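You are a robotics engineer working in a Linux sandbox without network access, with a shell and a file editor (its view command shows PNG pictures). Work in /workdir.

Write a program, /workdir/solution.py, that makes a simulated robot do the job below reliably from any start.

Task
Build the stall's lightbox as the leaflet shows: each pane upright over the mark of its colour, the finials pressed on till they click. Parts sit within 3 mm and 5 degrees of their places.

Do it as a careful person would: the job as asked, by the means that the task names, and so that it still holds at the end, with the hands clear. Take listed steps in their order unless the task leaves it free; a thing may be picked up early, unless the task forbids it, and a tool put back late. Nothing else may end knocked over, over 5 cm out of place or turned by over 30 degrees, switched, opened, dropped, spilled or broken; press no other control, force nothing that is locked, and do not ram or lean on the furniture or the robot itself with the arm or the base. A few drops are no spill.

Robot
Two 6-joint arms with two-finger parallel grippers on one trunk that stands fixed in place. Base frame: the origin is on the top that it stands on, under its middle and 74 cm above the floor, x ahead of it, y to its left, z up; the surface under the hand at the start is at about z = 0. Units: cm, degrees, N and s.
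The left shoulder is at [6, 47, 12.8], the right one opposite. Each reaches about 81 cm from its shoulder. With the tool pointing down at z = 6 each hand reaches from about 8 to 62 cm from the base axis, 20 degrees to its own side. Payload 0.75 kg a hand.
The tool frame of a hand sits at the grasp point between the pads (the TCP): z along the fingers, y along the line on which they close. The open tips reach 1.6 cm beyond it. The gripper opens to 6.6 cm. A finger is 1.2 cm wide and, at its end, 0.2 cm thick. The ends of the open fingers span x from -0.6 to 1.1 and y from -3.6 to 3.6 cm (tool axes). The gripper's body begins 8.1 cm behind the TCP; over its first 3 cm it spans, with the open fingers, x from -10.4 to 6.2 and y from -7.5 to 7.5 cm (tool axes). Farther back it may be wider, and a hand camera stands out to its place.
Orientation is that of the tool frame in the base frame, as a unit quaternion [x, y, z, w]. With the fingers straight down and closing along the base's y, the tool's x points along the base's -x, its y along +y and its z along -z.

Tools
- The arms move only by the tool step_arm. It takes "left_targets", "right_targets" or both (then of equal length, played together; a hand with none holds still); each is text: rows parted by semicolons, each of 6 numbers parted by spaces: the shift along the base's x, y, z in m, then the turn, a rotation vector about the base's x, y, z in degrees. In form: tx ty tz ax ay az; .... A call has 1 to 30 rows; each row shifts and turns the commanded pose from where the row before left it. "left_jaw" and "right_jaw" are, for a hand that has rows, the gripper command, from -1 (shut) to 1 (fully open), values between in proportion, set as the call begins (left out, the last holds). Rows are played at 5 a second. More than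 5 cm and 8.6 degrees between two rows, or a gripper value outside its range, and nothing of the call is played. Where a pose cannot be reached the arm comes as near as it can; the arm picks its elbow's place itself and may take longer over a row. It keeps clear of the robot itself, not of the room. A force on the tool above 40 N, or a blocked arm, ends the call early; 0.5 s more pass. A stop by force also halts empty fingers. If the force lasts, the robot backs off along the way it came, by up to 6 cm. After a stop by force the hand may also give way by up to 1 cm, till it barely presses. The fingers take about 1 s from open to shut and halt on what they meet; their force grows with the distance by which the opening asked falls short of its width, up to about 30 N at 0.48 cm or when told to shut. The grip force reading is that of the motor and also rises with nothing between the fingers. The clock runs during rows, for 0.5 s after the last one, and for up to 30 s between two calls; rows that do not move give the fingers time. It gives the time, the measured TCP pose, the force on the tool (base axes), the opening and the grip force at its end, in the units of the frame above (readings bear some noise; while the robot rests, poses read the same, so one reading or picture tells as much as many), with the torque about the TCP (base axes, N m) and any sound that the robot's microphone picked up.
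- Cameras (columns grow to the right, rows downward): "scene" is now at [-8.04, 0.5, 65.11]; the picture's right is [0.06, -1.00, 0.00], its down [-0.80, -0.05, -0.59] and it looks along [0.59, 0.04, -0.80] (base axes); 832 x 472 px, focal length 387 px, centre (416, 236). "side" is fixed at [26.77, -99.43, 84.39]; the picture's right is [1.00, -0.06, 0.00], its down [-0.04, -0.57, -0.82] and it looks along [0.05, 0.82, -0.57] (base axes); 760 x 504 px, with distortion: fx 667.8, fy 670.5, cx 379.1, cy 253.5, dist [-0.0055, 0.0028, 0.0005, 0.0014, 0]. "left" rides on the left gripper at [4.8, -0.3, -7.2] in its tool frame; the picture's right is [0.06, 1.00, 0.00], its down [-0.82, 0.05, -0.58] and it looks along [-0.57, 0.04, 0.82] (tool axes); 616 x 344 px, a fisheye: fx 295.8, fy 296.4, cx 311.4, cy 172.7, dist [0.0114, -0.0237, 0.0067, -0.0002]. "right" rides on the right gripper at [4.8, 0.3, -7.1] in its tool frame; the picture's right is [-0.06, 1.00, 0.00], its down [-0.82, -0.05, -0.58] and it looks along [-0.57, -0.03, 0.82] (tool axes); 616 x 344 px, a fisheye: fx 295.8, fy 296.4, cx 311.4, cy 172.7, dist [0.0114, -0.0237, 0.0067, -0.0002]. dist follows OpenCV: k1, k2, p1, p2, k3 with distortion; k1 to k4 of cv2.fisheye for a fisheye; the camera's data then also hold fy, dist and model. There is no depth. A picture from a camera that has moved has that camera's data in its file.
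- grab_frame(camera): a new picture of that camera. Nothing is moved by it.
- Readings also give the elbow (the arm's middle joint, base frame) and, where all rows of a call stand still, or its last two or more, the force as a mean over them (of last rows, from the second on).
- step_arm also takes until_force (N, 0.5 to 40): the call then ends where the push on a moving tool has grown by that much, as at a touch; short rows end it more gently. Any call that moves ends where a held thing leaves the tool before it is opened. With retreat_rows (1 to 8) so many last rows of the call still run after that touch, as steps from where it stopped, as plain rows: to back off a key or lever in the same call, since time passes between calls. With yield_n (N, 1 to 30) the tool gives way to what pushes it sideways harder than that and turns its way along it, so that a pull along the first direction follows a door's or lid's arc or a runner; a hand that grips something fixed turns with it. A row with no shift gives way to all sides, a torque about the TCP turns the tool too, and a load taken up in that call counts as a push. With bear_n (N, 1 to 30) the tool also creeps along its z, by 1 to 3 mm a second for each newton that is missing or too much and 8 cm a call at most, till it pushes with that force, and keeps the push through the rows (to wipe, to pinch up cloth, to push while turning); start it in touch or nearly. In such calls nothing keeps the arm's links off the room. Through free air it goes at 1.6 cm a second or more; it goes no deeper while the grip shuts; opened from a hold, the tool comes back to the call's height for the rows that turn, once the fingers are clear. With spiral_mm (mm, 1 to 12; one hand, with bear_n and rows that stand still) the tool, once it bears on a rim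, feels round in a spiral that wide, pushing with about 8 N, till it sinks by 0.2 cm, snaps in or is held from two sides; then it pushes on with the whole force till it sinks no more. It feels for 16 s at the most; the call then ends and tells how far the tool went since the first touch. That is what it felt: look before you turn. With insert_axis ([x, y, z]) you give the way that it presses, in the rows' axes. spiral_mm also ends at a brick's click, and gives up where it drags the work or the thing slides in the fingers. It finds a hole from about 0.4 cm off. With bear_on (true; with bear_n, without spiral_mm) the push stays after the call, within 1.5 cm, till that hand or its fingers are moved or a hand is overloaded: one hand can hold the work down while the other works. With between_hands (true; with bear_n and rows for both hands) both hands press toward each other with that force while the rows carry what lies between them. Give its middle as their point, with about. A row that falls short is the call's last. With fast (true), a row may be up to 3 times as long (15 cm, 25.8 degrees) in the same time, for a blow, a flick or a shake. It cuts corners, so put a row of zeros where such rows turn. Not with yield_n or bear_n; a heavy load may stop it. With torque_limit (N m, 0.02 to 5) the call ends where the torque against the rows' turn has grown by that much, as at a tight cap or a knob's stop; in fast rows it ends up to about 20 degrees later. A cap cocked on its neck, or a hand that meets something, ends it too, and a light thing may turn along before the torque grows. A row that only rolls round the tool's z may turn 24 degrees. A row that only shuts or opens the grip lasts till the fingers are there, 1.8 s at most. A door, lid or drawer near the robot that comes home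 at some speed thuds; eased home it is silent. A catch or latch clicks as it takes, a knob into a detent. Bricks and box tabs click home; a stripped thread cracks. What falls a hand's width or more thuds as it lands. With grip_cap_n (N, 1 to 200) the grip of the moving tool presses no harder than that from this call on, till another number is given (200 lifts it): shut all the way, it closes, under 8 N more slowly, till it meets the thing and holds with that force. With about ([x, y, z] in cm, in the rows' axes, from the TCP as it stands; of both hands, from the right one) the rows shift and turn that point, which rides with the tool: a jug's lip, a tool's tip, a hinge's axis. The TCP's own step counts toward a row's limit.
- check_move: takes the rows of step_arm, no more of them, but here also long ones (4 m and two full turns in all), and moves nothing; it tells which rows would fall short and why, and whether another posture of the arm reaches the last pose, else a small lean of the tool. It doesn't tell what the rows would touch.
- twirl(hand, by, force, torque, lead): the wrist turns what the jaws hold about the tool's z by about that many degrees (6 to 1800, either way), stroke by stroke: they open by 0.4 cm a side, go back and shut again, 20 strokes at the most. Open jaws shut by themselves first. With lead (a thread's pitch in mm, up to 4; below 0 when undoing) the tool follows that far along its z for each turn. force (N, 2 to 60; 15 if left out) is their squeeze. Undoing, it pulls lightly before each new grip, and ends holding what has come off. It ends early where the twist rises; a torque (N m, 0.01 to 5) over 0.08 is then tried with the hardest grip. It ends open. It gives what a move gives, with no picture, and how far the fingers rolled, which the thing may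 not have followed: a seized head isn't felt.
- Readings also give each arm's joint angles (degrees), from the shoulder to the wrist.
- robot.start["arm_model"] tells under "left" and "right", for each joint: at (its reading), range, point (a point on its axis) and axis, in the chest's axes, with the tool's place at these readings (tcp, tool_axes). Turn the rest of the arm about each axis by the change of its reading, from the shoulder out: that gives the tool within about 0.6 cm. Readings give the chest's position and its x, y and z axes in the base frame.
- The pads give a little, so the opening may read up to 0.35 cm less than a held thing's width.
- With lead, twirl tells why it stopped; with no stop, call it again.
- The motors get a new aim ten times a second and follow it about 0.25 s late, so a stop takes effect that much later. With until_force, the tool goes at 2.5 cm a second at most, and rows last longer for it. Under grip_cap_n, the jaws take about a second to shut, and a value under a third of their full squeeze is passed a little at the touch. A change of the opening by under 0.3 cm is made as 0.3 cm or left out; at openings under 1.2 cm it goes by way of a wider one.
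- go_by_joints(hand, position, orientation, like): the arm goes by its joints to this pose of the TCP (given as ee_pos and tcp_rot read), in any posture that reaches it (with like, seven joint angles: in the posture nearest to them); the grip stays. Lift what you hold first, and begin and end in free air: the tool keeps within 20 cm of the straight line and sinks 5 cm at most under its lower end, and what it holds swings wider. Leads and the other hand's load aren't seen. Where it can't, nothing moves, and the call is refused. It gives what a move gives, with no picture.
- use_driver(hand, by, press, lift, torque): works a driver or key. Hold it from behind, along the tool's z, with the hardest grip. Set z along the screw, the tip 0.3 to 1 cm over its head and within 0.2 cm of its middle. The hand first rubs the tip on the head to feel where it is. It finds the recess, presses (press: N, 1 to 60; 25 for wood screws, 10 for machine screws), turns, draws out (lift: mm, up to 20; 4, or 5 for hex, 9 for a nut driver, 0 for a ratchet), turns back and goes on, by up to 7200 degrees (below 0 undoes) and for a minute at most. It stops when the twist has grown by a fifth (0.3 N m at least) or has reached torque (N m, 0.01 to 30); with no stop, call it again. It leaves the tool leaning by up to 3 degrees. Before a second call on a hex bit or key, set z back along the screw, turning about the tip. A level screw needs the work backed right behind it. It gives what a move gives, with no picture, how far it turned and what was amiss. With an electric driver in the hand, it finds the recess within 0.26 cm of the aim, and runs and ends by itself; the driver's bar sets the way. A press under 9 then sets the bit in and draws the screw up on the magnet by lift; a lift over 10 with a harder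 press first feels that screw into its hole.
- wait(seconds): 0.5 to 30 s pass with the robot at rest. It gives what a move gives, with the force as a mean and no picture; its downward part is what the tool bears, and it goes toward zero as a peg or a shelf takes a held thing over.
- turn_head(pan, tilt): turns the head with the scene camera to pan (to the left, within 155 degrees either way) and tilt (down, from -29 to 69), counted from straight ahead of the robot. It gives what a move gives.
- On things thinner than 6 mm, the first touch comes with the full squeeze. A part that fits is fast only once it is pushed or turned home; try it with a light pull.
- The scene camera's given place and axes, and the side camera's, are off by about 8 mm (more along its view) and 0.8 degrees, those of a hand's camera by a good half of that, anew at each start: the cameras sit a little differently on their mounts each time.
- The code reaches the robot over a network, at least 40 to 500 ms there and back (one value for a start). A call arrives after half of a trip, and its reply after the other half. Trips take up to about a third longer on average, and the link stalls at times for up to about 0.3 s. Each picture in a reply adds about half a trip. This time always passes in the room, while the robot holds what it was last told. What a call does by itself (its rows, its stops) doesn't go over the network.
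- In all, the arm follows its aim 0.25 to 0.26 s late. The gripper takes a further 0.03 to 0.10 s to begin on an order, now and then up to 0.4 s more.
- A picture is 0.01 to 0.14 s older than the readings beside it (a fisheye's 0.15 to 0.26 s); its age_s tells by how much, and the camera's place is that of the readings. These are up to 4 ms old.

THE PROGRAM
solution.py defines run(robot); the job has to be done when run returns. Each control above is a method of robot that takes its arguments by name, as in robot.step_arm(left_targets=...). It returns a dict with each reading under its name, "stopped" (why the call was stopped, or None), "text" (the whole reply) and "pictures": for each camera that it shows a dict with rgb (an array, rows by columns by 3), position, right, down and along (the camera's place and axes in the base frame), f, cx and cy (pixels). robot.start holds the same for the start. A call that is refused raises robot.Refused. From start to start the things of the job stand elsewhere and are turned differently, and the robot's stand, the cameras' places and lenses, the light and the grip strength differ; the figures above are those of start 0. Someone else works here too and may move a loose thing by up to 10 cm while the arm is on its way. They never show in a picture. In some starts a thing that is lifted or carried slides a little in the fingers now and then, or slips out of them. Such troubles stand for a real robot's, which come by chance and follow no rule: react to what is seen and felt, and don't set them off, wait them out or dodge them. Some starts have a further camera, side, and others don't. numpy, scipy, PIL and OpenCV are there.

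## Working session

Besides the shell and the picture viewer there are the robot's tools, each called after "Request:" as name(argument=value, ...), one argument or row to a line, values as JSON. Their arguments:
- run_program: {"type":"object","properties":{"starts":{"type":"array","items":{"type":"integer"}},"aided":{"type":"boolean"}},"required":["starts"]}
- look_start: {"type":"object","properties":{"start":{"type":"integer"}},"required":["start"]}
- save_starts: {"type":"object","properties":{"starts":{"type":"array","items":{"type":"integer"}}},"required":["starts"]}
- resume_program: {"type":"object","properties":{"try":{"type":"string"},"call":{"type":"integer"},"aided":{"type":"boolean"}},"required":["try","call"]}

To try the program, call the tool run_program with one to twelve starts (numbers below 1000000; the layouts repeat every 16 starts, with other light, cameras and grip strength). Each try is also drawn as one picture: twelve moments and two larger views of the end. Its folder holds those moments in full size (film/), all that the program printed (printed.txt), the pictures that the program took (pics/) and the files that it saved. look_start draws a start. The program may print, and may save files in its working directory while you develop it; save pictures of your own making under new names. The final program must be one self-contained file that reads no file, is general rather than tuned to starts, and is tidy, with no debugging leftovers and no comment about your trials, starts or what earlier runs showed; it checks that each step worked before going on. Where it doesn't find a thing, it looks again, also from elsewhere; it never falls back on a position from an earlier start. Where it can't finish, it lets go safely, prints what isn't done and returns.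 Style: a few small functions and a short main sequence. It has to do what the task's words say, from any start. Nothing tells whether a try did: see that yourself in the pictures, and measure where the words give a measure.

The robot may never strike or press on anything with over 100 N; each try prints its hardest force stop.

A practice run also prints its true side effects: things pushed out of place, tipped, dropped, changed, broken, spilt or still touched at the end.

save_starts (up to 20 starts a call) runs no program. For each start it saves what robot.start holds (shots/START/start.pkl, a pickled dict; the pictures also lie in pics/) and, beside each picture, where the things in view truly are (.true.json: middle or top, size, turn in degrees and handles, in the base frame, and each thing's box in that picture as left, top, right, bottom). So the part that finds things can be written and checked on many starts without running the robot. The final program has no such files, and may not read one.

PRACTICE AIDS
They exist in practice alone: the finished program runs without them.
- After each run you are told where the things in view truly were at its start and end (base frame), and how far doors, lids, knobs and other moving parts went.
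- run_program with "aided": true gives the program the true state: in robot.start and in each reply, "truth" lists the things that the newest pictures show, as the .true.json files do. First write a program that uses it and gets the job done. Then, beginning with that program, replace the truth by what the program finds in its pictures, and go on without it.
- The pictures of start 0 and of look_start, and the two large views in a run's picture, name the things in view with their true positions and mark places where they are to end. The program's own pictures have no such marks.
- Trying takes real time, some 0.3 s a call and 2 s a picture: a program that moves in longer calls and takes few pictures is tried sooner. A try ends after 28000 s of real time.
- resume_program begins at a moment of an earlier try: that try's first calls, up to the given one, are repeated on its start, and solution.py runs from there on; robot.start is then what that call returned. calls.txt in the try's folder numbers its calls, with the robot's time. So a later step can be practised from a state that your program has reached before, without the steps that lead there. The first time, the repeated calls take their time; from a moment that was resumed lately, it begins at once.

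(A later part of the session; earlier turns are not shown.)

```bash
cd /workdir && cat src/a_geom.py src/b_arm.py src/c_parts.py
```

```text
"""Builds the stall lightbox: candle, posts, panes, roof, finials.

Units are cm and degrees. Poses are 4x4 matrices in the plinth's frame: its origin is on the
table under the plinth's middle, its axes run along the plinth's sides. The plinth also serves
as the target on which both arms and their cameras are calibrated.
"""
import collections
import contextlib
import copy
import functools
import itertools

import cv2
import numpy as np
from scipy.ndimage import gaussian_filter1d
from scipy.optimize import least_squares
from scipy.spatial import KDTree
from scipy.spatial.distance import cdist
from scipy.spatial.transform import Rotation

X, Y, Z = np.eye(3)
inv, norm = np.linalg.inv, np.linalg.norm


class Trouble(Exception):
    """A step did not work out."""


# ---------------------------------------------------------------- geometry

def shift(x=0.0, y=0.0, z=0.0):
    T = np.eye(4)
    T[:3, 3] = x, y, z
    return T


def turn(axis, degrees):
    """Turn about axis 0, 1 or 2; an array of angles gives an array of poses."""
    a = np.radians(degrees)
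    T = np.zeros(np.shape(a) + (4, 4)) + np.eye(4)
    i, j = (axis + 1) % 3, (axis + 2) % 3
    T[..., i, i] = T[..., j, j] = np.cos(a)
    T[..., j, i], T[..., i, j] = np.sin(a), -np.sin(a)
    return T


def nudge(v):
    """Pose from a shift and a rotation vector in degrees; rows of them give an array of poses."""
    v = np.array(v, float)
    T = np.zeros(v.shape[:-1] + (4, 4)) + np.eye(4)
    T[..., :3, :3], T[..., :3, 3] = Rotation.from_rotvec(v[..., 3:], degrees=True).as_matrix(), v[..., :3]
    return T


def unnudge(T):
    return np.r_[T[:3, 3], Rotation.from_matrix(T[:3, :3]).as_rotvec(degrees=True)]


def gap_between(A, B):
    """Shift and turn, in the outer axes, that take pose A to pose B."""
    return np.r_[B[:3, 3] - A[:3, 3], unnudge(B @ inv(A))[3:]]


def moved(T, v):
    """Pose T shifted, and turned about its own origin, in the outer axes."""
    return shift(*T[:3, 3]) @ nudge(v) @ shift(*-T[:3, 3]) @ T


def apply(T, points):
    """Points moved by a pose, or by each of an array of poses."""
    return np.asarray(points, float) @ np.swapaxes(T[..., :3, :3], -1, -2) + (T[:3, 3] if T.ndim == 2 else T[:, None, :3, 3])


def unit(v):
    return v / (norm(v, axis=-1, keepdims=True) + 1e-12)


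def angle(a, b):
    return np.degrees(np.arccos(np.clip(unit(a) @ unit(b), -1, 1)))


def heading(v):
    return np.degrees(np.arctan2(v[1], v[0]))


def box_distance(points, boxes):
    """Distances of points (..., 3) from boxes, each a pose and three half sizes: (..., boxes)."""
    T = np.array([b[0] for b in boxes])
    local = (points @ np.hstack(T[:, :3, :3])).reshape(points.shape[:-1] + (-1, 3))
    out = np.abs(local - np.einsum('bi,bij->bj', T[:, :3, 3], T[:, :3, :3])) - [b[1] for b in boxes]
    return norm(np.maximum(out, 0), axis=-1) + np.minimum(out.max(-1), 0)


DOWN = turn(1, 180)


# ---------------------------------------------------------------- the arms

SIDES = {'left': 1, 'right': -1}
SHOULDER = (6.0, 47.0, 12.8)
CRANK, UPPER_ARM, FOREARM, HAND = 5.955, 30.0, 30.0, 20.0
JOINT_RANGE = np.array([[-100, 120], [-70, 66], [22, 165], [-165, 165], [16, 121], [-168, 168]])
# By how many degrees each joint lags behind its aim.
FRICTION = np.array([0.33, 0.68, 0.45, 0.2, 0.12, 0.28])
# The largest miss of the tool, as a shift and a turn, that is put down to its sag.
LEARNABLE = np.r_[[0.8] * 3, [1.5] * 3]
OPEN, PAD = 6.6, 0.35
# Spheres (x, y, z, radius) that cover the links.
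UPPER_ARM_BALLS = np.array([[1.5, 0, z, 4.5] for z in (10, 17, 24, 30)])
FOREARM_BALLS = np.array([[0, 0, z, 3.8] for z in (0, 5, 10, 15, 20, 25)])
ARM_BALLS = len(UPPER_ARM_BALLS) + len(FOREARM_BALLS)
# The same in the tool frame: rail, motor and wrist, camera, bracket.
HAND_BALLS = np.array([[x, y, -9.9, 1.9] for x in (-1.3, 1.3) for y in (-5.7, -3, 0, 3, 5.7)]
                      + [[0, 0, z, 3.8] for z in (-13, -16.5, -20)]
                      + [[5.2, 0, -8.2, 1.7], [3.6, 0, -10.5, 1.5], [-4.5, 0, -12.5, 2.4]]
                      + [[-7.9, y, z, 2.6] for y in (-0.8, 0.8) for z in (-10.7, -12.6)])
# The same for one finger, with y counted from its pad.
FINGER_BALLS = np.array([[0, 0.15, 1.1, 0.5], [0, 0.3, 0.3, 0.6], [0.3, 0.5, -0.8, 0.7], [-0.3, 0.5, -0.8, 0.7],
                         [0.6, 0.8, -2.2, 0.9], [-0.6, 0.8, -2.2, 0.9], [1.1, 1.2, -4, 1.2],
                         [-1.1, 1.2, -4, 1.2], [1.3, 1.6, -6.4, 1.7], [-1.3, 1.6, -6.4, 1.7]]) + [PAD, 0, 0, 0]
# How far joint zeros, the camera's mount and the arm's foot may be off.
CALIBRATION_SPREAD = np.r_[1.2, 1, 1, 2.5, 1.5, 1.5, [0.5] * 3, [0.5] * 3, 2, 1.5, 0.2, 0.3, 0.3, 1]


def links(side, q):
    """Poses of the shoulder, the elbow and the tool in the base frame, for one or many postures."""
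    q = np.moveaxis(np.asarray(q, float), -1, 0)
    shoulder = shift(SHOULDER[0], side * SHOULDER[1], SHOULDER[2]) @ turn(2, -side * q[0]) @ turn(1, q[1])
    elbow = shoulder @ shift(CRANK, 0, UPPER_ARM) @ turn(1, q[2])
    wrist = elbow @ shift(z=FOREARM) @ turn(2, -side * q[3]) @ turn(1, q[4]) @ turn(2, -side * q[5])
    return shoulder, elbow, wrist @ shift(z=HAND)


def joints(side, T):
    """The elbow-up postures for tool poses in the base frame; NaN where they are out of reach."""
    w = T[..., :3, 3] - HAND * T[..., :3, 2] - np.multiply(SHOULDER, (1, side, 1))
    x, y, z = np.moveaxis(w, -1, 0)
    upper, kink = np.hypot(CRANK, UPPER_ARM), np.arctan2(CRANK, UPPER_ARM)
    cos = (x * x + y * y + z * z - upper ** 2 - FOREARM ** 2) / (2 * upper * FOREARM)
    bend = np.arccos(np.where(np.abs(cos) <= 1, cos, np.nan))
    swing = np.arctan2(y, x)
    lean = np.arctan2(np.hypot(x, y), z) - np.arctan2(FOREARM * np.sin(bend), upper + FOREARM * cos)
    W = turn(1, -np.degrees(lean + bend)) @ turn(2, -np.degrees(swing)) @ T
    return np.degrees(np.stack([-side * swing, lean - kink, bend + kink, -side * np.arctan2(W[..., 1, 2], W[..., 0, 2]),
                                np.arccos(np.clip(W[..., 2, 2], -1, 1)),
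                                -side * np.arctan2(W[..., 2, 1], -W[..., 2, 0])], -1))


def slack(q):
    """Degrees left to the nearest joint limit; those of a nearly straight elbow give little reach and count less.

    The wrist also has to keep off the axis round which the shoulder swings.
    """
    spare = np.minimum((q - JOINT_RANGE[:, 0]) * [1, 1, 0.3, 1, 1, 1], JOINT_RANGE[:, 1] - q)
    lean, bend = np.radians(q[..., 1]), np.radians(q[..., 2])
    off_axis = UPPER_ARM * np.sin(lean) + CRANK * np.cos(lean) + FOREARM * np.sin(lean + bend)
    return np.nan_to_num(np.minimum(spare.min(-1), 2 * (off_axis - 8)), nan=-99)


def read_pose(reply, name):
    T = shift(*reply[name + '_ee_pos'])
    T[:3, :3] = Rotation.from_quat(reply[name + '_tcp_rot']).as_matrix()
    return T


def camera_pose(picture):
    T = shift(*picture['position'])
    T[:3, :3] = Rotation.from_matrix(np.column_stack([picture[k] for k in ('right', 'down', 'along')])).as_matrix()
    return T


def hand_balls(gap):
    finger = FINGER_BALLS + [0, gap / 2, 0, 0]
    return np.vstack([finger, finger * [1, -1, 1, 1], HAND_BALLS])


class Arm:
    """One arm: its calibrated kinematics, its commanded and measured joints, and what it holds."""

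    def __init__(self, robot, name):
        self.robot, self.name, self.side = robot, name, SIDES[name]
        self.held, self.grip, self.open_view, self.partner = None, None, None, None
        self.at_work, self.clicks = False, 0
        self.read(robot.start)
        self.aim, self.bias, self.base = self.q, np.zeros(6), np.eye(4)
        self.nominal_mount = inv(read_pose(robot.start, name)) @ camera_pose(robot.start['pictures'][name])
        self.error = np.zeros(18)
        self.sightings, self.finger_sightings = [], []

    def read(self, reply):
        told = np.array(reply[self.name + '_joint angles'])[[0, 1, 3, 4, 5, 6]]
        fine = joints(self.side, read_pose(reply, self.name))
        self.q = fine if np.abs(fine - told).max() < 1 else told
        self.gap = reply[self.name + '_finger_gap']
        self.force = np.array(reply[self.name + '_force'])
        if self.held:
            self.held.pose = self.tool() @ self.grip

    def foot(self, error=None):
        return nudge((self.error if error is None else error)[12:]) @ self.base

    def pedestal(self):
        return self.foot() @ shift(SHOULDER[0], self.side * SHOULDER[1], 10), np.array([7, 7, 10])

    def mount(self, error=None):
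        return self.nominal_mount @ nudge((self.error if error is None else error)[6:12])

    def tool(self, q=None, error=None):
        q, error = self.q if q is None else q, self.error if error is None else error
        return self.foot(error) @ links(self.side, q + error[:6])[2]

    def posture(self, T):
        return joints(self.side, inv(self.foot()) @ T) - self.error[:6]

    def balls(self, q, gap=None, load=None):
        """Centres (postures, n, 3) and radii (n) of spheres that cover the arm and a load."""
        hand = np.vstack([hand_balls(self.gap if gap is None else gap)] + ([] if load is None else [load]))
        sets, poses = (UPPER_ARM_BALLS, FOREARM_BALLS, hand), links(self.side, np.atleast_2d(q) + self.error[:6])
        centres = [apply(self.foot() @ T, b[:, :3]) for T, b in zip(poses, sets)]
        return np.concatenate(centres, 1), np.vstack(sets)[:, 3]

    def play(self, postures, opening=None, **options):
        """Sends postures as rows, one after the other."""
        if (slack(np.array(postures)) < -3).any():
            raise Trouble('a pose is out of the %s arm\'s reach' % self.name)
        lead_in = np.linspace(self.aim, postures[0], int(np.abs(postures[0] - self.aim).sum() / 4) + 1, endpoint=False)
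        plan = np.vstack([lead_in, postures])
        poses = links(self.side, plan)[2]
        rows = [' '.join('%.7f' % v for v in gap_between(a, b) / [100, 100, 100, 1, 1, 1])
                for a, b in zip(poses, poses[1:])]
        if opening is not None:
            options[self.name + '_jaw'] = float(np.clip(2 * opening / OPEN - 1, -1, 1))
        for i in range(0, len(rows), 30):
            try:
                reply = self.robot.step_arm(**{self.name + '_targets': '; '.join(rows[i:i + 30])}, **options)
            except self.robot.Refused as refusal:
                self.aim = plan[i]
                raise Trouble('a move was refused: %s' % refusal)
            self.read(reply)
            self.partner.read(reply)
            sounds = reply['text'].partition('heard')[2]
            self.clicks += sounds.count('snap') + sounds.count('click') - sounds.count('pop')
            if reply['stopped'] or np.abs(self.q - plan[min(i + 30, len(rows))]).max() > 3 and 'out of reach' in reply['text']:
                self.aim = self.q
                raise Trouble('the %s arm was stopped: %s' % (self.name, reply['stopped'] or 'out of reach'))
        self.aim = np.array(postures[-1], float)

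    def follow(self, corners, speed=1.0, **options):
        """Moves through postures along straight lines in joint space, easing in and out."""
        corners = np.vstack([self.aim, corners])
        dense = np.vstack([np.linspace(a, b, 40, endpoint=False) for a, b in zip(corners, corners[1:])] + [corners[-1]])
        T = links(self.side, dense)[2]
        turned = np.degrees(norm(np.diff(T[:, :3, :3], axis=0), axis=(1, 2))) / np.sqrt(2)
        cost = np.max([norm(np.diff(T[:, :3, 3], axis=0), axis=1) / 3.5, turned / 6.4,
                       np.abs(np.diff(dense, axis=0)).max(1) / 9], axis=0)
        way = np.r_[0, np.cumsum(cost + 1e-9)] / speed
        steps = np.r_[0.5, np.ones(max(0, int(np.ceil(way[-1] - 1)))), 0.5]
        marks = np.cumsum(steps) / steps.sum() * way[-1]
        self.play(np.column_stack([np.interp(marks, way, column) for column in dense.T]), **options)
        lag = 0.7 * FRICTION * np.clip((corners[-1] - corners[-2]) / 2, -1, 1)
        self.bias = gap_between(self.tool(), self.tool(self.aim - lag))

    def creep(self, T, learn=0.6, **options):
        """Moves the tool along a straight line, aiming off by its bias and leading each joint by its friction.

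        In free air, `learn` is the share of the miss at the end that is added to the bias.
        """
        start = self.tool()
        v = gap_between(start, T)
        rows = int(np.ceil(max(2, norm(v[:3]) / 0.8 + 1.5, norm(v[3:]) / 3)))
        shares = np.linspace(0, 1, rows + 1)
        path = self.posture(np.array([moved(moved(start, v * s), self.bias) for s in shares + 0.3 * shares * (1 - shares)]))
        way = np.clip(np.diff(path, axis=0) * rows / 0.12, -1, 1)
        self.play(path[1:] + FRICTION * way, **options)
        self.bias = self.bias + learn * np.clip(gap_between(self.tool(), T), -LEARNABLE, LEARNABLE)

    def settle(self, T, held=np.eye(4), within=0.07):
        """Creeps till the tool, or a point that rides with it, stands over its goal."""
        for _ in range(4):
            self.creep(T)
            miss = gap_between(self.tool() @ held, T @ held)
            if norm(miss[:3] * [1, 1, 0.5]) < within:
                return

    def jaws(self, opening):
        self.play([self.aim] * int(2 + abs(opening - self.gap)), opening)


# ---------------------------------------------------------------- the kit

BOARD_TOP, PLINTH_TOP = 0.8, 3.9
BOARD_HALF, PLINTH_HALF, PITCH = (16.0, 40.0), 7.4, 5.45
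TENON, POST_BODY, PIN, ROOF_PLATE = 1.6, 12.6, 1.9, 0.8
PANE_SIZE = (0.4, 10.0, 12.5)
EAVES = PLINTH_TOP + POST_BODY
COLOURS = ('pink', 'yellow', 'orange', 'green')
WIDTH = {'candle': 3.8, 'post': 1.8, 'pane': 0.4, 'roof': 2.05, 'finial': 1.7}


def block(x, y, z0, z1, at=(0, 0)):
    """A box with half sizes x and y that reaches from z0 to z1."""
    return shift(at[0], at[1], (z0 + z1) / 2), np.array([x, y, (z1 - z0) / 2])


# A part's origin is the middle of its foot, with z up when it is in place.
BLOCKS = {
    'candle': [block(1.8, 1.8, 0, 4.6), block(0.5, 0.5, 4.6, 6.7)],
    'post': [block(0.9, 0.9, TENON, TENON + POST_BODY), block(0.57, 0.57, 0, TENON),
             block(0.3, 0.3, TENON + POST_BODY, TENON + POST_BODY + PIN)],
    'pane': [block(PANE_SIZE[0] / 2, PANE_SIZE[1] / 2, 0, PANE_SIZE[2])],
    'roof': [block(7.5, 7.5, 0, ROOF_PLATE), block(3.8, 3.8, ROOF_PLATE, 1.6), block(2.2, 2.2, 1.6, 3.0),
             block(0.9, 0.9, 3.0, 5.4)],
    'finial': [block(0.8, 0.8, 0, 2.6)],
}


def cuboid(box):
    return apply(box[0], np.array(list(itertools.product((-1, 1), repeat=3))) * box[1])


def lathe(*profile):
    """Vertices of a round solid from pairs of radius and height."""
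    return np.vstack([(turn(2, np.arange(20) * 18.0) @ [r, 0, z, 1])[:, :3] for r, z in profile])


# The convex solids whose outlines are looked for, with their paint.
SOLIDS = {
    'candle': [(lathe((1.9, 0), (1.9, 4.5)), 'wax'), (lathe((0.3, 4.7), (0.57, 5.3), (0.47, 5.9), (0.08, 6.7)), 'flame')],
    'post': [(cuboid(BLOCKS['post'][0]), 'wood'), (cuboid(BLOCKS['post'][1]), 'wood'),
             (lathe((0.35, 14.2), (0.35, 15.75), (0.17, 16.1)), 'brass')],
    'pane': [(cuboid(BLOCKS['pane'][0]), None)],
    'roof': [(cuboid(block(7.45, 7.45, 0, 0.7)), 'red'), (lathe((1.03, 3.0), (1.03, 4.4), (0.7, 5.4)), 'brass')],
    'finial': [(lathe((0.85, 0), (0.85, 1.6), (0.55, 2.15), (0.12, 2.6)), 'brass')],
}


class Part:
    def __init__(self, kind, pose, colour=None):
        self.kind, self.pose, self.colour = kind, pose, colour
        self.placed = self.examined = self.clicked = False
        self.origin, self.tries = pose, 0
        self.spread = np.r_[0.5, 0.5, 0.1, 1, 1, 3]

    def edges(self, view):
        boxes = self.boxes() + self.holder()
        return [(*silhouette(view, self.pose, vertices), paint or self.colour, boxes[:k] + boxes[k + 1:])
                for k, (vertices, paint) in enumerate(SOLIDS[self.kind])]

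    def __str__(self):
        return '%s %s' % (self.colour, self.kind) if self.kind == 'pane' else self.kind

    def boxes(self):
        return [(self.pose @ T, half) for T, half in BLOCKS[self.kind]]

    def holder(self):
        """A list with the box in which a post or a pane stands, if it is upright on the board."""
        if self.kind not in HOLDERS or self.pose[2, 2] < 0.9 or self.pose[2, 3] > BOARD_TOP + 0.8:
            return []
        T, half = HOLDERS[self.kind]
        return [(shift(*self.middle[:2], BOARD_TOP) @ turn(2, heading(self.pose[:, 0])) @ T, half)]

    @property
    def middle(self):
        return self.boxes()[0][0][:3, 3]

    def balls(self, grip):
        """Spheres that cover the part, in the frame of a tool that holds it with that grip."""
        rows = []
        for T, half in BLOCKS[self.kind]:
            r = np.clip(half.min(), 0.7, 1.8)
            axes = [np.linspace(-1, 1, int(np.ceil(h / r / 1.2))) * (h - r) if h > 1.2 * r else [0] for h in half]
            rows += [np.r_[apply(grip @ T, p), r] for p in itertools.product(*axes)]
        return np.array(rows)


FLOOR = [block(100, 150, -10, 0), block(*BOARD_HALF, 0, BOARD_TOP)]
FURNITURE = [block(7.8, 7.8, 0, PLINTH_TOP),
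             (shift(17, 0, 0) @ turn(1, 32) @ shift(3, 0, 16), np.array([3, 24, 16])),
             block(5, 150, 0, 120, (40, 0)), block(13, 11, 0, 9, (-2, -54))]
MAST = shift(0, 0, 0) @ turn(1, -9) @ shift(z=35), np.array([4, 4, 35])
HOLDERS = {'post': block(1.25, 1.25, 0, 1.9), 'pane': block(1.0, 3.9, 0, 2.0)}
# Room that is kept free as long as it is not known where the parts stand.
UNKNOWN = block(BOARD_HALF[0], BOARD_HALF[1], 0, 17.2)
QUARTERS = turn(2, np.arange(4) * 90.0)
CORNERS = QUARTERS @ shift(-PITCH, -PITCH, PLINTH_TOP - TENON)
```

```bash
cd /workdir && cat src/d_vision.py src/e_bench.py
```

```text
# ---------------------------------------------------------------- seeing

FIXED = np.full(6, 1e-4)
# How far a colour may stray from a paint, and the paint's shades from shadow to gloss, relative to white.
PAINTS = {
    'red': (0.24, [(0.42, 0.05, 0.05), (0.82, 0.17, 0.15), (0.82, 0.48, 0.44)]),
    'brass': (0.2, [(0.3, 0.19, 0.04), (0.8, 0.57, 0.12), (1.1, 0.98, 0.45)]),
    'wax': (0.2, [(0.45, 0.4, 0.32), (1.14, 1.12, 1.06)]),
    'flame': (0.2, [(0.45, 0.33, 0.12), (0.85, 0.7, 0.33), (1.05, 0.98, 0.55)]),
    'wood': (0.12, [(0.06, 0.025, 0.015), (0.2, 0.09, 0.05), (0.42, 0.25, 0.17)]),
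    'black': (0.15, [(0, 0, 0), (0.25, 0.25, 0.25)]),
    'pink': (0.15, [(0.35, 0.13, 0.12), (0.5, 0.27, 0.3), (0.95, 0.64, 0.76), (1.04, 0.84, 0.97)]),
    'yellow': (0.18, [(0.44, 0.3, 0.11), (0.62, 0.54, 0.26), (0.95, 0.88, 0.47), (1.1, 1.06, 0.72)]),
    'orange': (0.18, [(0.42, 0.19, 0.04), (0.66, 0.38, 0.11), (0.97, 0.7, 0.24), (1.0, 0.8, 0.45), (1.12, 0.92, 0.44)]),
    'green': (0.2, [(0.22, 0.28, 0.07), (0.55, 0.76, 0.35), (0.86, 1.03, 0.64)]),
}


@functools.cache
def paint_table(paint):
    tolerance, shades = PAINTS[paint]
    colours = np.indices((64, 64, 64)).reshape(3, -1).T / 50
    shades = np.linspace(shades[:-1], shades[1:], 12).reshape(-1, 3)
    dim = np.eye(3) - 0.4 / 3
    stray = KDTree(shades @ dim).query(colours @ dim)[0]
    return np.float32(np.clip(1.15 - stray / tolerance, 0, 1)).reshape(64, 64, 64)


def likeness(rgb, paint):
    """How well white-balanced colours match a paint, from 0 to 1."""
    cell = np.clip(rgb * 50 + 0.5, 0, 63).astype(int)
    return paint_table(paint)[cell[..., 0], cell[..., 1], cell[..., 2]]


def sample(image, pixels):
    flat = np.float32(pixels).reshape(-1, 2)
    flat = np.pad(flat, ((0, -len(flat) % 1000 + 1000), (0, 0))).reshape(-1, 1000, 2)
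    found = cv2.remap(image, flat, None, cv2.INTER_LINEAR, borderMode=cv2.BORDER_REPLICATE)
    return found.reshape((-1,) + image.shape[2:])[:pixels.size // 2].reshape(pixels.shape[:-1] + image.shape[2:])


class View:
    """A white-balanced picture with the pose of its camera."""

    def __init__(self, picture, pose, spread, arm=None):
        rgb = np.float32(picture['rgb'])
        few = rgb[::4, ::4].reshape(-1, 3)
        self.rgb = rgb / np.median(few[few.min(1) >= np.percentile(few.min(1), 84)], axis=0)
        self.pose, self.spread, self.arm = pose, np.array(spread, float), arm
        self.focal = np.array([picture['f'], picture.get('fy', picture['f'])])
        self.centre = np.array([picture['cx'], picture['cy']])
        self.bend = np.r_[picture['dist'][3::-1], 1] if picture.get('model') == 'fisheye' else None
        self.balls, self.fingers = np.zeros((0, 4)), np.zeros(rgb.shape[:2], np.uint8)
        self.carried, self.maps = {}, {}

    def of(self, thing):
        """This view, its camera moved along with a thing that has been carried on since."""
        view = copy.copy(self)
        view.pose = self.carried.get(thing, np.eye(4)) @ self.pose
        return view

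    def cover_fingers(self, mount, gap):
        """Marks where the camera's own fingers are in the picture."""
        corners = np.vstack([FINGERTIP, FINGER_REST]) + [0, gap / 2, 0]
        rim = np.linspace(corners, np.roll(corners, -1, axis=0), 5, axis=1).reshape(-1, 3)
        self.fingers = np.zeros_like(self.fingers)
        for mirror in (1, -1):
            polygon = [np.int32(self.pixels(apply(self.pose @ inv(mount), rim * [1, mirror, 1])))]
            cv2.polylines(cv2.fillPoly(self.fingers, polygon, 1), polygon, True, 1, 7)

    @property
    def eye(self):
        return self.pose[:3, 3]

    def pixels(self, points):
        v = (points - self.eye) @ self.pose[:3, :3]
        if self.bend is None:
            return v[..., :2] / np.maximum(v[..., 2:], 1e-3) * self.focal + self.centre
        t = np.arctan2(norm(v[..., :2], axis=-1), v[..., 2])
        return unit(v[..., :2]) * (t * np.polyval(self.bend, np.minimum(t * t, 2)))[..., None] * self.focal + self.centre

    def rays(self, pixels):
        w = (np.asarray(pixels, float) - self.centre) / self.focal
        r = norm(w, axis=-1, keepdims=True)
        t = np.arctan(r) if self.bend is None else r
        for _ in range(0 if self.bend is None else 5):
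            t = r / np.polyval(self.bend, t * t)
        return np.concatenate([unit(w) * np.sin(t), np.cos(t)], -1) @ self.pose[:3, :3].T

    def on_level(self, pixels, z):
        rays = self.rays(pixels)
        return self.eye + rays * (z - self.eye[2]) / np.minimum(rays[..., 2:], -1e-3)

    def painted(self, paint, blur=0.0):
        """Where the picture shows a paint (without one, the picture itself), blurred by about so many pixels."""
        blur = 1.5 ** round(np.log(np.clip(blur, 0.2, 12)) / np.log(1.5))
        if len(self.maps) > 12:
            self.maps.clear()
        if (paint, 0) not in self.maps:
            self.maps[paint, 0] = likeness(self.rgb, paint) if paint else self.rgb
        if (paint, blur) not in self.maps:
            self.maps[paint, blur] = cv2.GaussianBlur(self.maps[paint, 0], (0, 0), blur)
        return self.maps[paint, blur]

    def frames(self, pixels):
        """Which pixels lie in the picture, beside the camera's own fingers."""
        inside = ((pixels > 5) & (pixels < np.array(self.rgb.shape[1::-1]) - 6)).all(-1)
        return inside & (sample(self.fingers, pixels) == 0) & ((self.bend is None) | (norm(pixels - self.centre, axis=-1) < 300))

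    def shows(self, points, boxes=()):
        """Which points are in the picture and not behind an arm or a box."""
        return self.frames(self.pixels(points)) & ~hidden(self.eye, points, self.balls, boxes)


def hidden(eye, points, balls, boxes):
    """Which points lie behind a sphere or a box, as seen from the eye."""
    rays, ranges = unit(points - eye), norm(points - eye, axis=1)[:, None]
    to_ball = balls[:, :3] - eye
    along = rays @ to_ball.T
    behind = ((along > 0) & (along < ranges + 0.3) & ((to_ball ** 2).sum(1) - along ** 2 < balls[:, 3] ** 2)).any(1)
    if not boxes:
        return behind
    T, half = np.array([b[0] for b in boxes]), np.array([b[1] for b in boxes]) - 0.04
    local = np.einsum('bi,bij->bj', eye - T[:, :3, 3], T[:, :3, :3])
    slope = 1 / ((rays @ np.hstack(T[:, :3, :3])).reshape(len(points), -1, 3) + 1e-9)
    near, far = (-half - local) * slope, (half - local) * slope
    enter, leave = np.minimum(near, far).max(2), np.maximum(near, far).min(2)
    return behind | ((enter < leave) & (enter > 0) & (enter < ranges - 0.1)).any(1)


def along_edges(view, pose, starts, ends, spacing=4.0):
    """Points about `spacing` pixels apart on edges, and the edges' directions there."""
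    lengths = norm(view.pixels(apply(pose, ends)) - view.pixels(apply(pose, starts)), axis=1)
    reach = np.r_[0, np.cumsum(np.minimum(lengths, 400))]
    marks = np.arange(spacing / 2, reach[-1], spacing)
    i = np.searchsorted(reach, marks) - 1
    share = (marks - reach[i]) / (reach[i + 1] - reach[i])
    keep = (lengths[i] < 12) | (np.minimum(share, 1 - share) * lengths[i] > 2)
    return (starts[i] + share[:, None] * (ends - starts)[i])[keep], unit(ends - starts)[i][keep]


def silhouette(view, pose, vertices):
    """Edges round a convex solid as the camera sees it, with the solid on their right in the picture."""
    v = apply(inv(view.pose) @ pose, vertices)
    ahead = unit(unit(v).mean(0))
    right = unit(np.cross(Y, ahead))
    flat = np.c_[v @ right, v @ np.cross(ahead, right)] / (v @ ahead)[:, None]
    hull = cv2.convexHull(np.float32(flat * 1000), returnPoints=False)[:, 0]
    return vertices[hull], vertices[np.roll(hull, -1)]


def normals_in(view, points, directions):
    """Pixels of edge points, and the normals there that point away from the edge's right."""
    pixels = view.pixels(points)
    tangents = unit(view.pixels(points + 0.02 * directions) - pixels)
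    return pixels, tangents[:, ::-1] * [1, -1]


def outline(view, thing, others=()):
    """The thing's visible edges: (points in its own frame, directions, paint on their right) each."""
    found = []
    for starts, ends, paint, boxes in thing.edges(view):
        points, directions = along_edges(view, thing.pose, starts, ends)
        if len(points):
            seen = view.shows(apply(thing.pose, points), boxes + [b for o in others if o is not thing for b in o.boxes()])
            if seen.any():
                found.append((points[seen], directions[seen], paint))
    return found


def trace(view, thing, others, reach):
    """Finds the thing's edges within `reach` pixels: points, pixels found, normals, and how many were sought."""
    found, sought = [(np.zeros((0, 3)), np.zeros((0, 2)), np.zeros((0, 2)))], 0
    steps = np.arange(-reach - 3, reach + 3.01, 0.5)
    for points, directions, paint in outline(view, thing, others):
        pixels, normals = normals_in(view, apply(thing.pose, points), directions @ thing.pose[:3, :3].T)
        line = pixels[:, None] + steps[:, None] * normals[:, None]
        profile = np.mean([sample(view.rgb, line + d * normals[:, None, ::-1] * [1, -1]) for d in (-1.3, 0, 1.3)], axis=0)
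        # The lens blurs linear light, so an edge lies where that changes fastest.
        sharp, slope = (norm(gaussian_filter1d(p, 1.6, axis=1, order=1), axis=2) for p in (profile ** 2.2, profile))
        match = likeness(profile, paint)
        before, at, after = sharp[:, 4:-6], sharp[:, 5:-5], sharp[:, 6:-4]
        inside, outside = np.maximum(match[:, :-10], match[:, 1:-9]), np.minimum(match[:, 8:-2], match[:, 10:])
        step = inside - outside * (0.3 if paint == 'wax' else 1)
        score = (at >= before) * (at > after) * step * np.minimum(slope[:, 5:-5] / 0.03, 1)
        rows, best = np.arange(len(points)), (score * (1 - 0.4 * (steps[5:-5] / reach) ** 2)).argmax(1)
        a, b, c = before[rows, best], at[rows, best], after[rows, best]
        offset = steps[5 + best] + 0.25 * (a - c) / np.minimum(a - 2 * b + c, -1e-9)
        good = score[rows, best] > 0.25
        found.append((points[good], (pixels + offset[:, None] * normals)[good], normals[good]))
        sought += len(points)
    return [np.vstack(column) for column in zip(*found)] + [sought]


def adjust(views, things, others=(), reaches=(6, 3, 2)):
    """Moves cameras and things, within their spreads, till the things' edges fit the pictures.

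    Each gets `doubt`, the covariance of its pose; each thing also `fit`, the share of its edge
    points that lie on an edge in the pictures, and `support`, their number.
    """
    items = list(views) + list(things)
    begin = [item.pose for item in items]
    prior = [inv(np.diag(i.spread ** 2) if np.ndim(i.spread) == 1 else i.spread) for i in items]
    slots = {id(item): slice(6 * k, 6 * k + 6) for k, item in enumerate(items)}
    for reach in reaches:
        traced = [(v, t, *trace(v.of(t), t, list(things) + list(others), reach)) for v in views for t in things]
        for _ in range(3):
            H, g = np.zeros((6 * len(items),) * 2), np.zeros(6 * len(items))
            for item, start, weight in zip(items, begin, prior):
                s = slots[id(item)]
                H[s, s], g[s] = weight, weight @ gap_between(item.pose, start)
            hits = {id(t): np.zeros(2) for t in things}
            for view, thing, points, targets, normals, sought in traced:
                P = apply(thing.pose, points)
                at = view.of(thing).pixels(P + np.vstack([np.zeros(3), np.eye(3) * 0.01])[:, None])
                miss = ((targets - at[0]) * normals).sum(1)
                slope = ((at[1:] - at[0]) * normals).sum(2).T / 0.01
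                J = np.zeros((len(P), len(g)))
                for item, sign in ((thing, 1), (view, -1)):
                    J[:, slots[id(item)]] = sign * np.c_[slope, np.radians(np.cross(P - item.pose[:3, 3], slope))]
                weight = 2.5 / (1 + len(P) / 80) / (1 + (miss / (0.3 * reach)) ** 2)
                # An outline may also look evenly swollen or shrunk by a fraction of a pixel.
                swell, firmness = J.T @ weight, weight.sum() + 10
                H += J.T @ (J * weight[:, None]) - np.outer(swell, swell) / firmness
                g += J.T @ (miss * weight) - swell * (miss @ weight) / firmness
                hits[id(thing)] += (np.abs(miss) < 1.3).sum(), sought
            step = np.linalg.solve(H, g)
            for item in items:
                item.pose = moved(item.pose, step[slots[id(item)]])
    covariance = inv(H)
    for item in items:
        item.doubt = covariance[slots[id(item)], slots[id(item)]]
    for thing in things:
        thing.support, thing.fit = hits[id(thing)][0], hits[id(thing)][0] / max(1, hits[id(thing)][1])


def contrast(views, thing, others, poses, depth):
    """For poses near its own, how much more the thing's paint shows just inside its edges than just outside."""
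    total, count = np.zeros(len(poses)), 1e-9
    for view in (v.of(thing) for v in views):
        for points, directions, paint in outline(view, thing, others):
            step = len(points) // 40 + 1
            rays = points[::step] - apply(inv(thing.pose), view.eye)
            out = depth * unit(np.cross(directions[::step], rays))
            blur = 0.5 * depth * view.focal[0] / norm(rays, axis=1).mean()
            pixels = view.pixels(apply(poses, np.vstack([points[::step] - out, points[::step] + out])))
            inside, outside = np.split(sample(view.painted(paint, blur), pixels), 2, axis=1)
            if paint == 'wax':
                # Wax is nearly as white as the board, so any change of shade counts.
                change = norm(np.subtract(*np.split(sample(view.painted(None, blur), pixels), 2, axis=1)), axis=2)
                outside = outside * np.exp(-change / 0.25)
            total, count = total + step * (inside - outside).sum(1), count + step * len(rays)
    return total / count


def search(views, thing, others, ways, depths=(0.7, 0.4, 0.2)):
    """Moves a thing to where it stands out best; `ways` are rows of shift and turn, each a likely move."""
    start, best, random = thing.pose, np.zeros((1, len(ways))), np.random.default_rng(0)
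    for k, depth in enumerate(depths):
        cloud = np.vstack([best, random.choice(best, 500) + random.normal(size=(500, len(ways))) * 0.4 ** k])
        poses = moved(start, cloud @ ways)
        score = contrast(views, thing, others, poses, depth) - 0.012 * (cloud ** 2).sum(1)
        best, thing.pose = cloud[np.argsort(-score)[:8]], poses[score.argmax()]
    return score.max()


def grid(step, *extents):
    """Shifts a step apart, up to these extents along x, y and z."""
    return np.array(list(itertools.product(*[np.arange(-int(e / step), int(e / step) + 1) * step for e in extents])))


def square(half_x, half_y, z, T=np.eye(4), inward=True):
    """Edges of a level rectangle; seen from above, its inside (or else its outside) is on their right."""
    corners = apply(T, [[half_x, half_y, z], [half_x, -half_y, z], [-half_x, -half_y, z], [-half_x, half_y, z]])
    corners = corners if inward else corners[::-1]
    return corners, np.roll(corners, -1, axis=0)


class Plinth:
    """The plinth as a target: the edges of its colour marks, its sockets and its far corners."""
    pose, spread, placed = np.eye(4), FIXED, True

    def boxes(self):
        return [block(PLINTH_HALF, PLINTH_HALF, 0, PLINTH_TOP)]

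    def edges(self, view):
        pieces = []
        for Q in turn(2, np.arange(4) * 90.0):
            far = apply(inv(self.pose @ Q), view.eye)[0] < 5
            starts, ends = square(0.545, 3.57, PLINTH_TOP, Q @ shift(6.59), False)
            pieces += [(starts[[0, 1, 3]], ends[[0, 1, 3]]) if far else (starts, ends),
                       square(0.66, 0.66, PLINTH_TOP, Q @ shift(PITCH, PITCH), False)]
            if far:
                rim = apply(Q, [[PLINTH_HALF, y, PLINTH_TOP] for y in (PLINTH_HALF, 4, -4, -PLINTH_HALF)])
                pieces.append((rim[::2], rim[1::2]))
        return [(*map(np.vstack, zip(*pieces)), 'red', [])]


class Building(Plinth):
    """The plinth and the parts that are on it, as one target; only posts and roof add edges to it."""

    def __init__(self, parts):
        self.parts = parts

    def boxes(self, *but):
        return super().boxes() + [box for part in self.parts if part not in but for box in part.boxes()]

    def edges(self, view):
        pieces = [(*edge[:3], self.boxes()[1:]) for edge in super().edges(view)]
        for part in (part for part in self.parts if part.kind in ('post', 'roof')):
            around = self.boxes(part)
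            pieces += [(apply(part.pose, starts), apply(part.pose, ends), paint, boxes + around)
                       for starts, ends, paint, boxes in part.edges(view)]
        return pieces


# The outline of a fingertip as its own camera sees it, in the tool frame, with y counted from the pad.
FINGERTIP = np.array([[1.32, 0.81, -0.31], [0.89, 0.0, 1.71], [-0.1, -0.04, 1.63], [-0.86, 0.12, -1.01]])
FINGER_REST = np.array([[-2.6, 0.3, -7], [-1, 7, -7.5], [3.6, 7, -5], [2.8, 3.4, -2.4], [1.9, 1.8, -2.3]])


class Fingertips:
    spread = np.r_[[0.8] * 3, [0.5] * 3]

    def __init__(self, pose, gap):
        self.pose, self.gap = pose, gap

    def boxes(self):
        return []

    def edges(self, view):
        line = FINGERTIP + [0, self.gap / 2, 0]
        other = line[::-1] * [1, -1, 1]
        return [(np.vstack([line[1:], other[1:]]), np.vstack([line[:-1], other[:-1]]), 'black', [])]


def pose_miss(predicted, seen, doubt):
    return np.linalg.solve(np.linalg.cholesky(doubt), gap_between(predicted, seen))


def calibrate(arm):
    """Fits the arm's joint zeros, camera mount and foot to all that its camera has seen."""
    play = np.diag(np.r_[[0.1] * 3, [0.25] * 3] ** 2)

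    def misses(error):
        mount = arm.mount(error)
        cameras = arm.tool(np.array([q for q, _, _ in arm.sightings]), error) @ mount
        return np.concatenate([error / CALIBRATION_SPREAD]
                              + [pose_miss(T, seen, doubt + play) for T, (_, seen, doubt) in zip(cameras, arm.sightings)]
                              + [pose_miss(inv(mount), seen, doubt + play / 25) for seen, doubt in arm.finger_sightings])

    arm.error = least_squares(misses, arm.error, loss='soft_l1', f_scale=2, max_nfev=25).x


# ---------------------------------------------------------------- the workbench

MARGIN = 2.5


class Bench:
    """Both arms and all that is known of the things round them."""

    def __init__(self, robot):
        self.robot = robot
        self.arms = [Arm(robot, name) for name in SIDES]
        self.arms[0].partner, self.arms[1].partner = self.arms[::-1]
        self.plinth, self.parts, self.lost, self.fixtures = Plinth(), [], [], [UNKNOWN]
        self.head, self.snags = np.eye(4), []
        self.random = np.random.default_rng(0)

    def body(self, arm, q=None):
        """The arm's spheres as rows of x, y, z and radius."""
        centres, radii = arm.balls(arm.q if q is None else q)
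        return np.c_[centres.reshape(-1, 3), np.tile(radii, len(centres))]

    def building(self, *but):
        return Building([part for part in self.parts if part.placed and part not in but])

    def clicks(self):
        """How many snap joints have been heard to close and not to open again."""
        return sum(arm.clicks for arm in self.arms)

    def loose(self):
        return [part for part in self.parts if not part.placed]

    def others(self, but):
        return [self.plinth] + [part for part in self.parts if part is not but]

    def lose(self, part, what):
        """Forgets where a part is, so that it is looked for anew."""
        self.parts.remove(part)
        self.lost.append(part)
        raise Trouble('the %s %s' % (part, what))

    def obstacles(self, *but):
        parts = [box for part in self.parts if part not in but for box in part.boxes()]
        return FLOOR + FURNITURE + [(self.arms[0].foot() @ MAST[0], MAST[1])] + self.fixtures + parts

    def room(self, arm, postures, boxes, gap=None, load=None, balls=None, margin=0.0):
        """For each posture, the distance from the arm and its load to the nearest box or sphere, or to its own pedestal.

        The margin swells all of the arm but its fingers.
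        """
        if len(postures) > 60:
            return np.concatenate([self.room(arm, postures[k:k + 60], boxes, gap, load, balls, margin)
                                   for k in range(0, len(postures), 60)])
        centres, radii = arm.balls(postures, gap, load)
        radii = radii + margin * (radii >= 1.5)
        free = box_distance(centres, boxes).min(2)
        free[:, ARM_BALLS:] = np.minimum(free[:, ARM_BALLS:], box_distance(centres[:, ARM_BALLS:], [arm.pedestal()])[..., 0])
        if balls is not None:
            free = np.minimum(free, (cdist(centres.reshape(-1, 3), balls[:, :3]) - balls[:, 3] - 1.5).min(1).reshape(free.shape))
        return (free - radii).min(1)

    def apart(self, arm, postures, other_postures, gap):
        """The least distance between the arm and its partner, each in any of its postures."""
        (a, radii), (b, _) = arm.balls(postures, gap), arm.partner.balls(other_postures, gap)
        return min((cdist(p, r) - radii - radii[:, None]).min() for p in a for r in b)

    def route(self, arm, goal):
        """Corners of a way from the arm's aim to a posture that keeps clear of everything, or None."""
        if slack(goal) < 0:
            return None
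        boxes, balls = self.obstacles(arm.held), self.body(arm.partner)
        load = arm.held.balls(arm.grip) if arm.held else None
        ends = np.array([arm.aim, goal])
        at_ends, tips = self.room(arm, ends, boxes, load=load, balls=balls), arm.tool(ends)[:, :3, 3]

        def free(a, b):
            way = np.linspace(a, b, int((np.abs(b - a) * [1, 1, 1, 0.4, 0.4, 0.25]).sum() / 3) + 3)
            if slack(way).min() < min(slack(arm.aim), 0) - 0.5:
                return False
            for part in (way[len(way) // 2::5], way):
                near_end = at_ends - 0.3 + 0.2 * cdist(arm.tool(part)[:, :3, 3], tips)
                if (self.room(arm, part, boxes, load=load, balls=balls) < np.minimum(near_end.min(1), MARGIN)).any():
                    return False
            return True

        def length(way):
            return (np.abs(np.diff(way, axis=0)) * [1, 1, 1, 0.6, 0.6, 0.6]).max(1).sum()

        if free(*ends):
            return [goal]
        trees = [[ends[:1]], [ends[1:]]]
        for attempt in range(500):
            own, far = trees[attempt % 2], trees[1 - attempt % 2]
            way = own[self.random.integers(len(own)) // 2]
            toward = way[-1] + self.random.uniform(0, 0.7) * (far[0][0] - way[-1]) * self.random.uniform(0, 1, 6)
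            via = toward + self.random.normal([0, -5, 0, 0, 0, 0], [7, 9, 12, 10, 12, 10]) * self.random.uniform(0.4, 2)
            via = np.clip(via, JOINT_RANGE[:, 0] + [3, 3, 12, 3, 3, 3], JOINT_RANGE[:, 1] - 3)
            if free(way[-1], via):
                own.append(np.vstack([way, via]))
                for back in sorted(far, key=lambda w: length(np.vstack([w, via])))[:3]:
                    if free(via, back[-1]):
                        whole = list(np.vstack([own[-1], back[::-1]])[::1 - 2 * (attempt % 2)])
                        for k in range(len(whole) - 2, 0, -1):
                            if free(whole[k - 1], whole[k + 1]):
                                del whole[k]
                        return whole[1:]
        return None

    def make_way(self, arm, postures):
        """Parks the other arm if it stands near any of these postures."""
        load = arm.held.balls(arm.grip) if arm.held else None
        if self.room(arm, postures, [block(1, 1, -99, -98)], OPEN, load, self.body(arm.partner)).min() < 2:
            self.park(arm.partner)

    def travel(self, arm, goal, **options):
        way = self.route(arm, goal)
        if way is None and not arm.partner.held and not self.parked(arm.partner):
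            self.park(arm.partner)
            way = self.route(arm, goal)
        if way is None:
            raise Trouble('no free way for the %s arm' % arm.name)
        arm.follow(way, **options)

    def rest_posture(self, arm):
        return joints(arm.side, shift(30, 47 * arm.side, 28) @ DOWN)

    def parked(self, arm):
        return np.abs(arm.aim - self.rest_posture(arm)).max() < 2

    def park(self, arm):
        if not self.parked(arm):
            way = self.route(arm, self.rest_posture(arm))
            if way is None:
                raise Trouble('the %s arm cannot get clear' % arm.name)
            arm.follow(way, opening=None if arm.held else OPEN)

    def look(self, arm):
        """A picture of the arm's camera."""
        picture = self.robot.grab_frame(camera=arm.name)['pictures'][arm.name]
        view = View(picture, arm.tool() @ arm.mount(), np.r_[[0.25] * 3, [0.6] * 3], arm)
        view.balls = self.body(arm.partner)
        view.cover_fingers(arm.mount(), arm.gap)
        if arm.gap > OPEN - 0.2:
            arm.open_view = copy.copy(view)
        return view

    def align(self, view):
        """Shifts a view till what has been built stands out best in it."""
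        building, loose = self.building(), self.loose()
        if sum(len(points) for points, _, _ in outline(view, building, loose)) > 60:
            search([view], building, loose, np.eye(3, 6) * 0.35, (0.4, 0.25))
            view.pose = inv(building.pose) @ view.pose

    def visible(self, arm, postures, points, boxes):
        """Which share of the points the camera of an open hand would see from each posture."""
        view, shares = copy.copy(arm.open_view), []
        view.balls = self.body(arm.partner)
        for view.pose in arm.tool(postures) @ arm.mount():
            shares.append(view.shows(points, boxes).mean())
        return np.array(shares)

    def overview(self):
        """A picture of the scene camera, its pose fitted to the plinth once that is known."""
        picture = self.robot.grab_frame(camera='scene')['pictures']['scene']
        view = View(picture, self.head @ camera_pose(picture), np.r_[0.8, 0.8, 0.8, 0.8, 0.8, 0.8])
        view.balls = np.vstack([self.body(arm) for arm in self.arms])
        return view

    def viewpoints(self, arm, target, distances, elevations, aside=10):
        """Postures in which the arm's camera looks at a point and the arm is clear of things."""
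        stands = np.array([turn(0, -90 - e) @ shift(z=-d) @ turn(2, roll) @ turn(0, -aside)
                           for e in elevations for d in distances for roll in range(0, 360, 45)])
        cameras = shift(*target) @ turn(2, np.arange(0, 360, 12.0))[:, None] @ stands
        q = arm.posture(cameras.reshape(-1, 4, 4) @ inv(arm.mount()))
        q = q[slack(q) > 4]
        return q[self.room(arm, q, self.obstacles(), OPEN) > 2] if len(q) else q

    def look_at(self, points, direction, distances, arms):
        """A picture of these points from about this direction, by the one of these arms that sees them best."""
        target, boxes = points.mean(0), [box for part in self.parts for box in part.boxes()]
        elevations, options = np.minimum(90 - angle(direction, Z) + np.array([-12, 0, 12]), 85), []
        for arm in (arm for arm in arms if not arm.held):
            q = self.viewpoints(arm, target, distances, elevations, 14)
            rays = (arm.tool(q) @ arm.mount())[:, :3, 3] - target
            cost = (norm(rays, axis=1) / 15 + angle(rays, direction) / 25 + 2 / slack(q) + np.abs(q - arm.aim).max(1) / 200
                    - 4 * self.visible(arm, q, points, boxes) + self.random.uniform(0, 0.3, len(q)))
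            options += [(c, arm, posture) for c, posture in zip(cost, q)]
        for _, arm, posture in sorted(options, key=lambda option: option[0])[:6]:
            with contextlib.suppress(Trouble):
                self.make_way(arm, posture[None])
                self.travel(arm, posture, opening=OPEN)
                return self.look(arm)
        raise Trouble('no camera gets a view of the spot')

    def inspect(self, points, direction, distances):
        """A list with a picture of these points, its pose fitted to what has been built; empty if none is to be had."""
        try:
            view = self.look_at(points, direction, distances, self.arms)
        except Trouble:
            return []
        self.align(view)
        adjust([view], [self.building()], self.loose())
        return [view]
```

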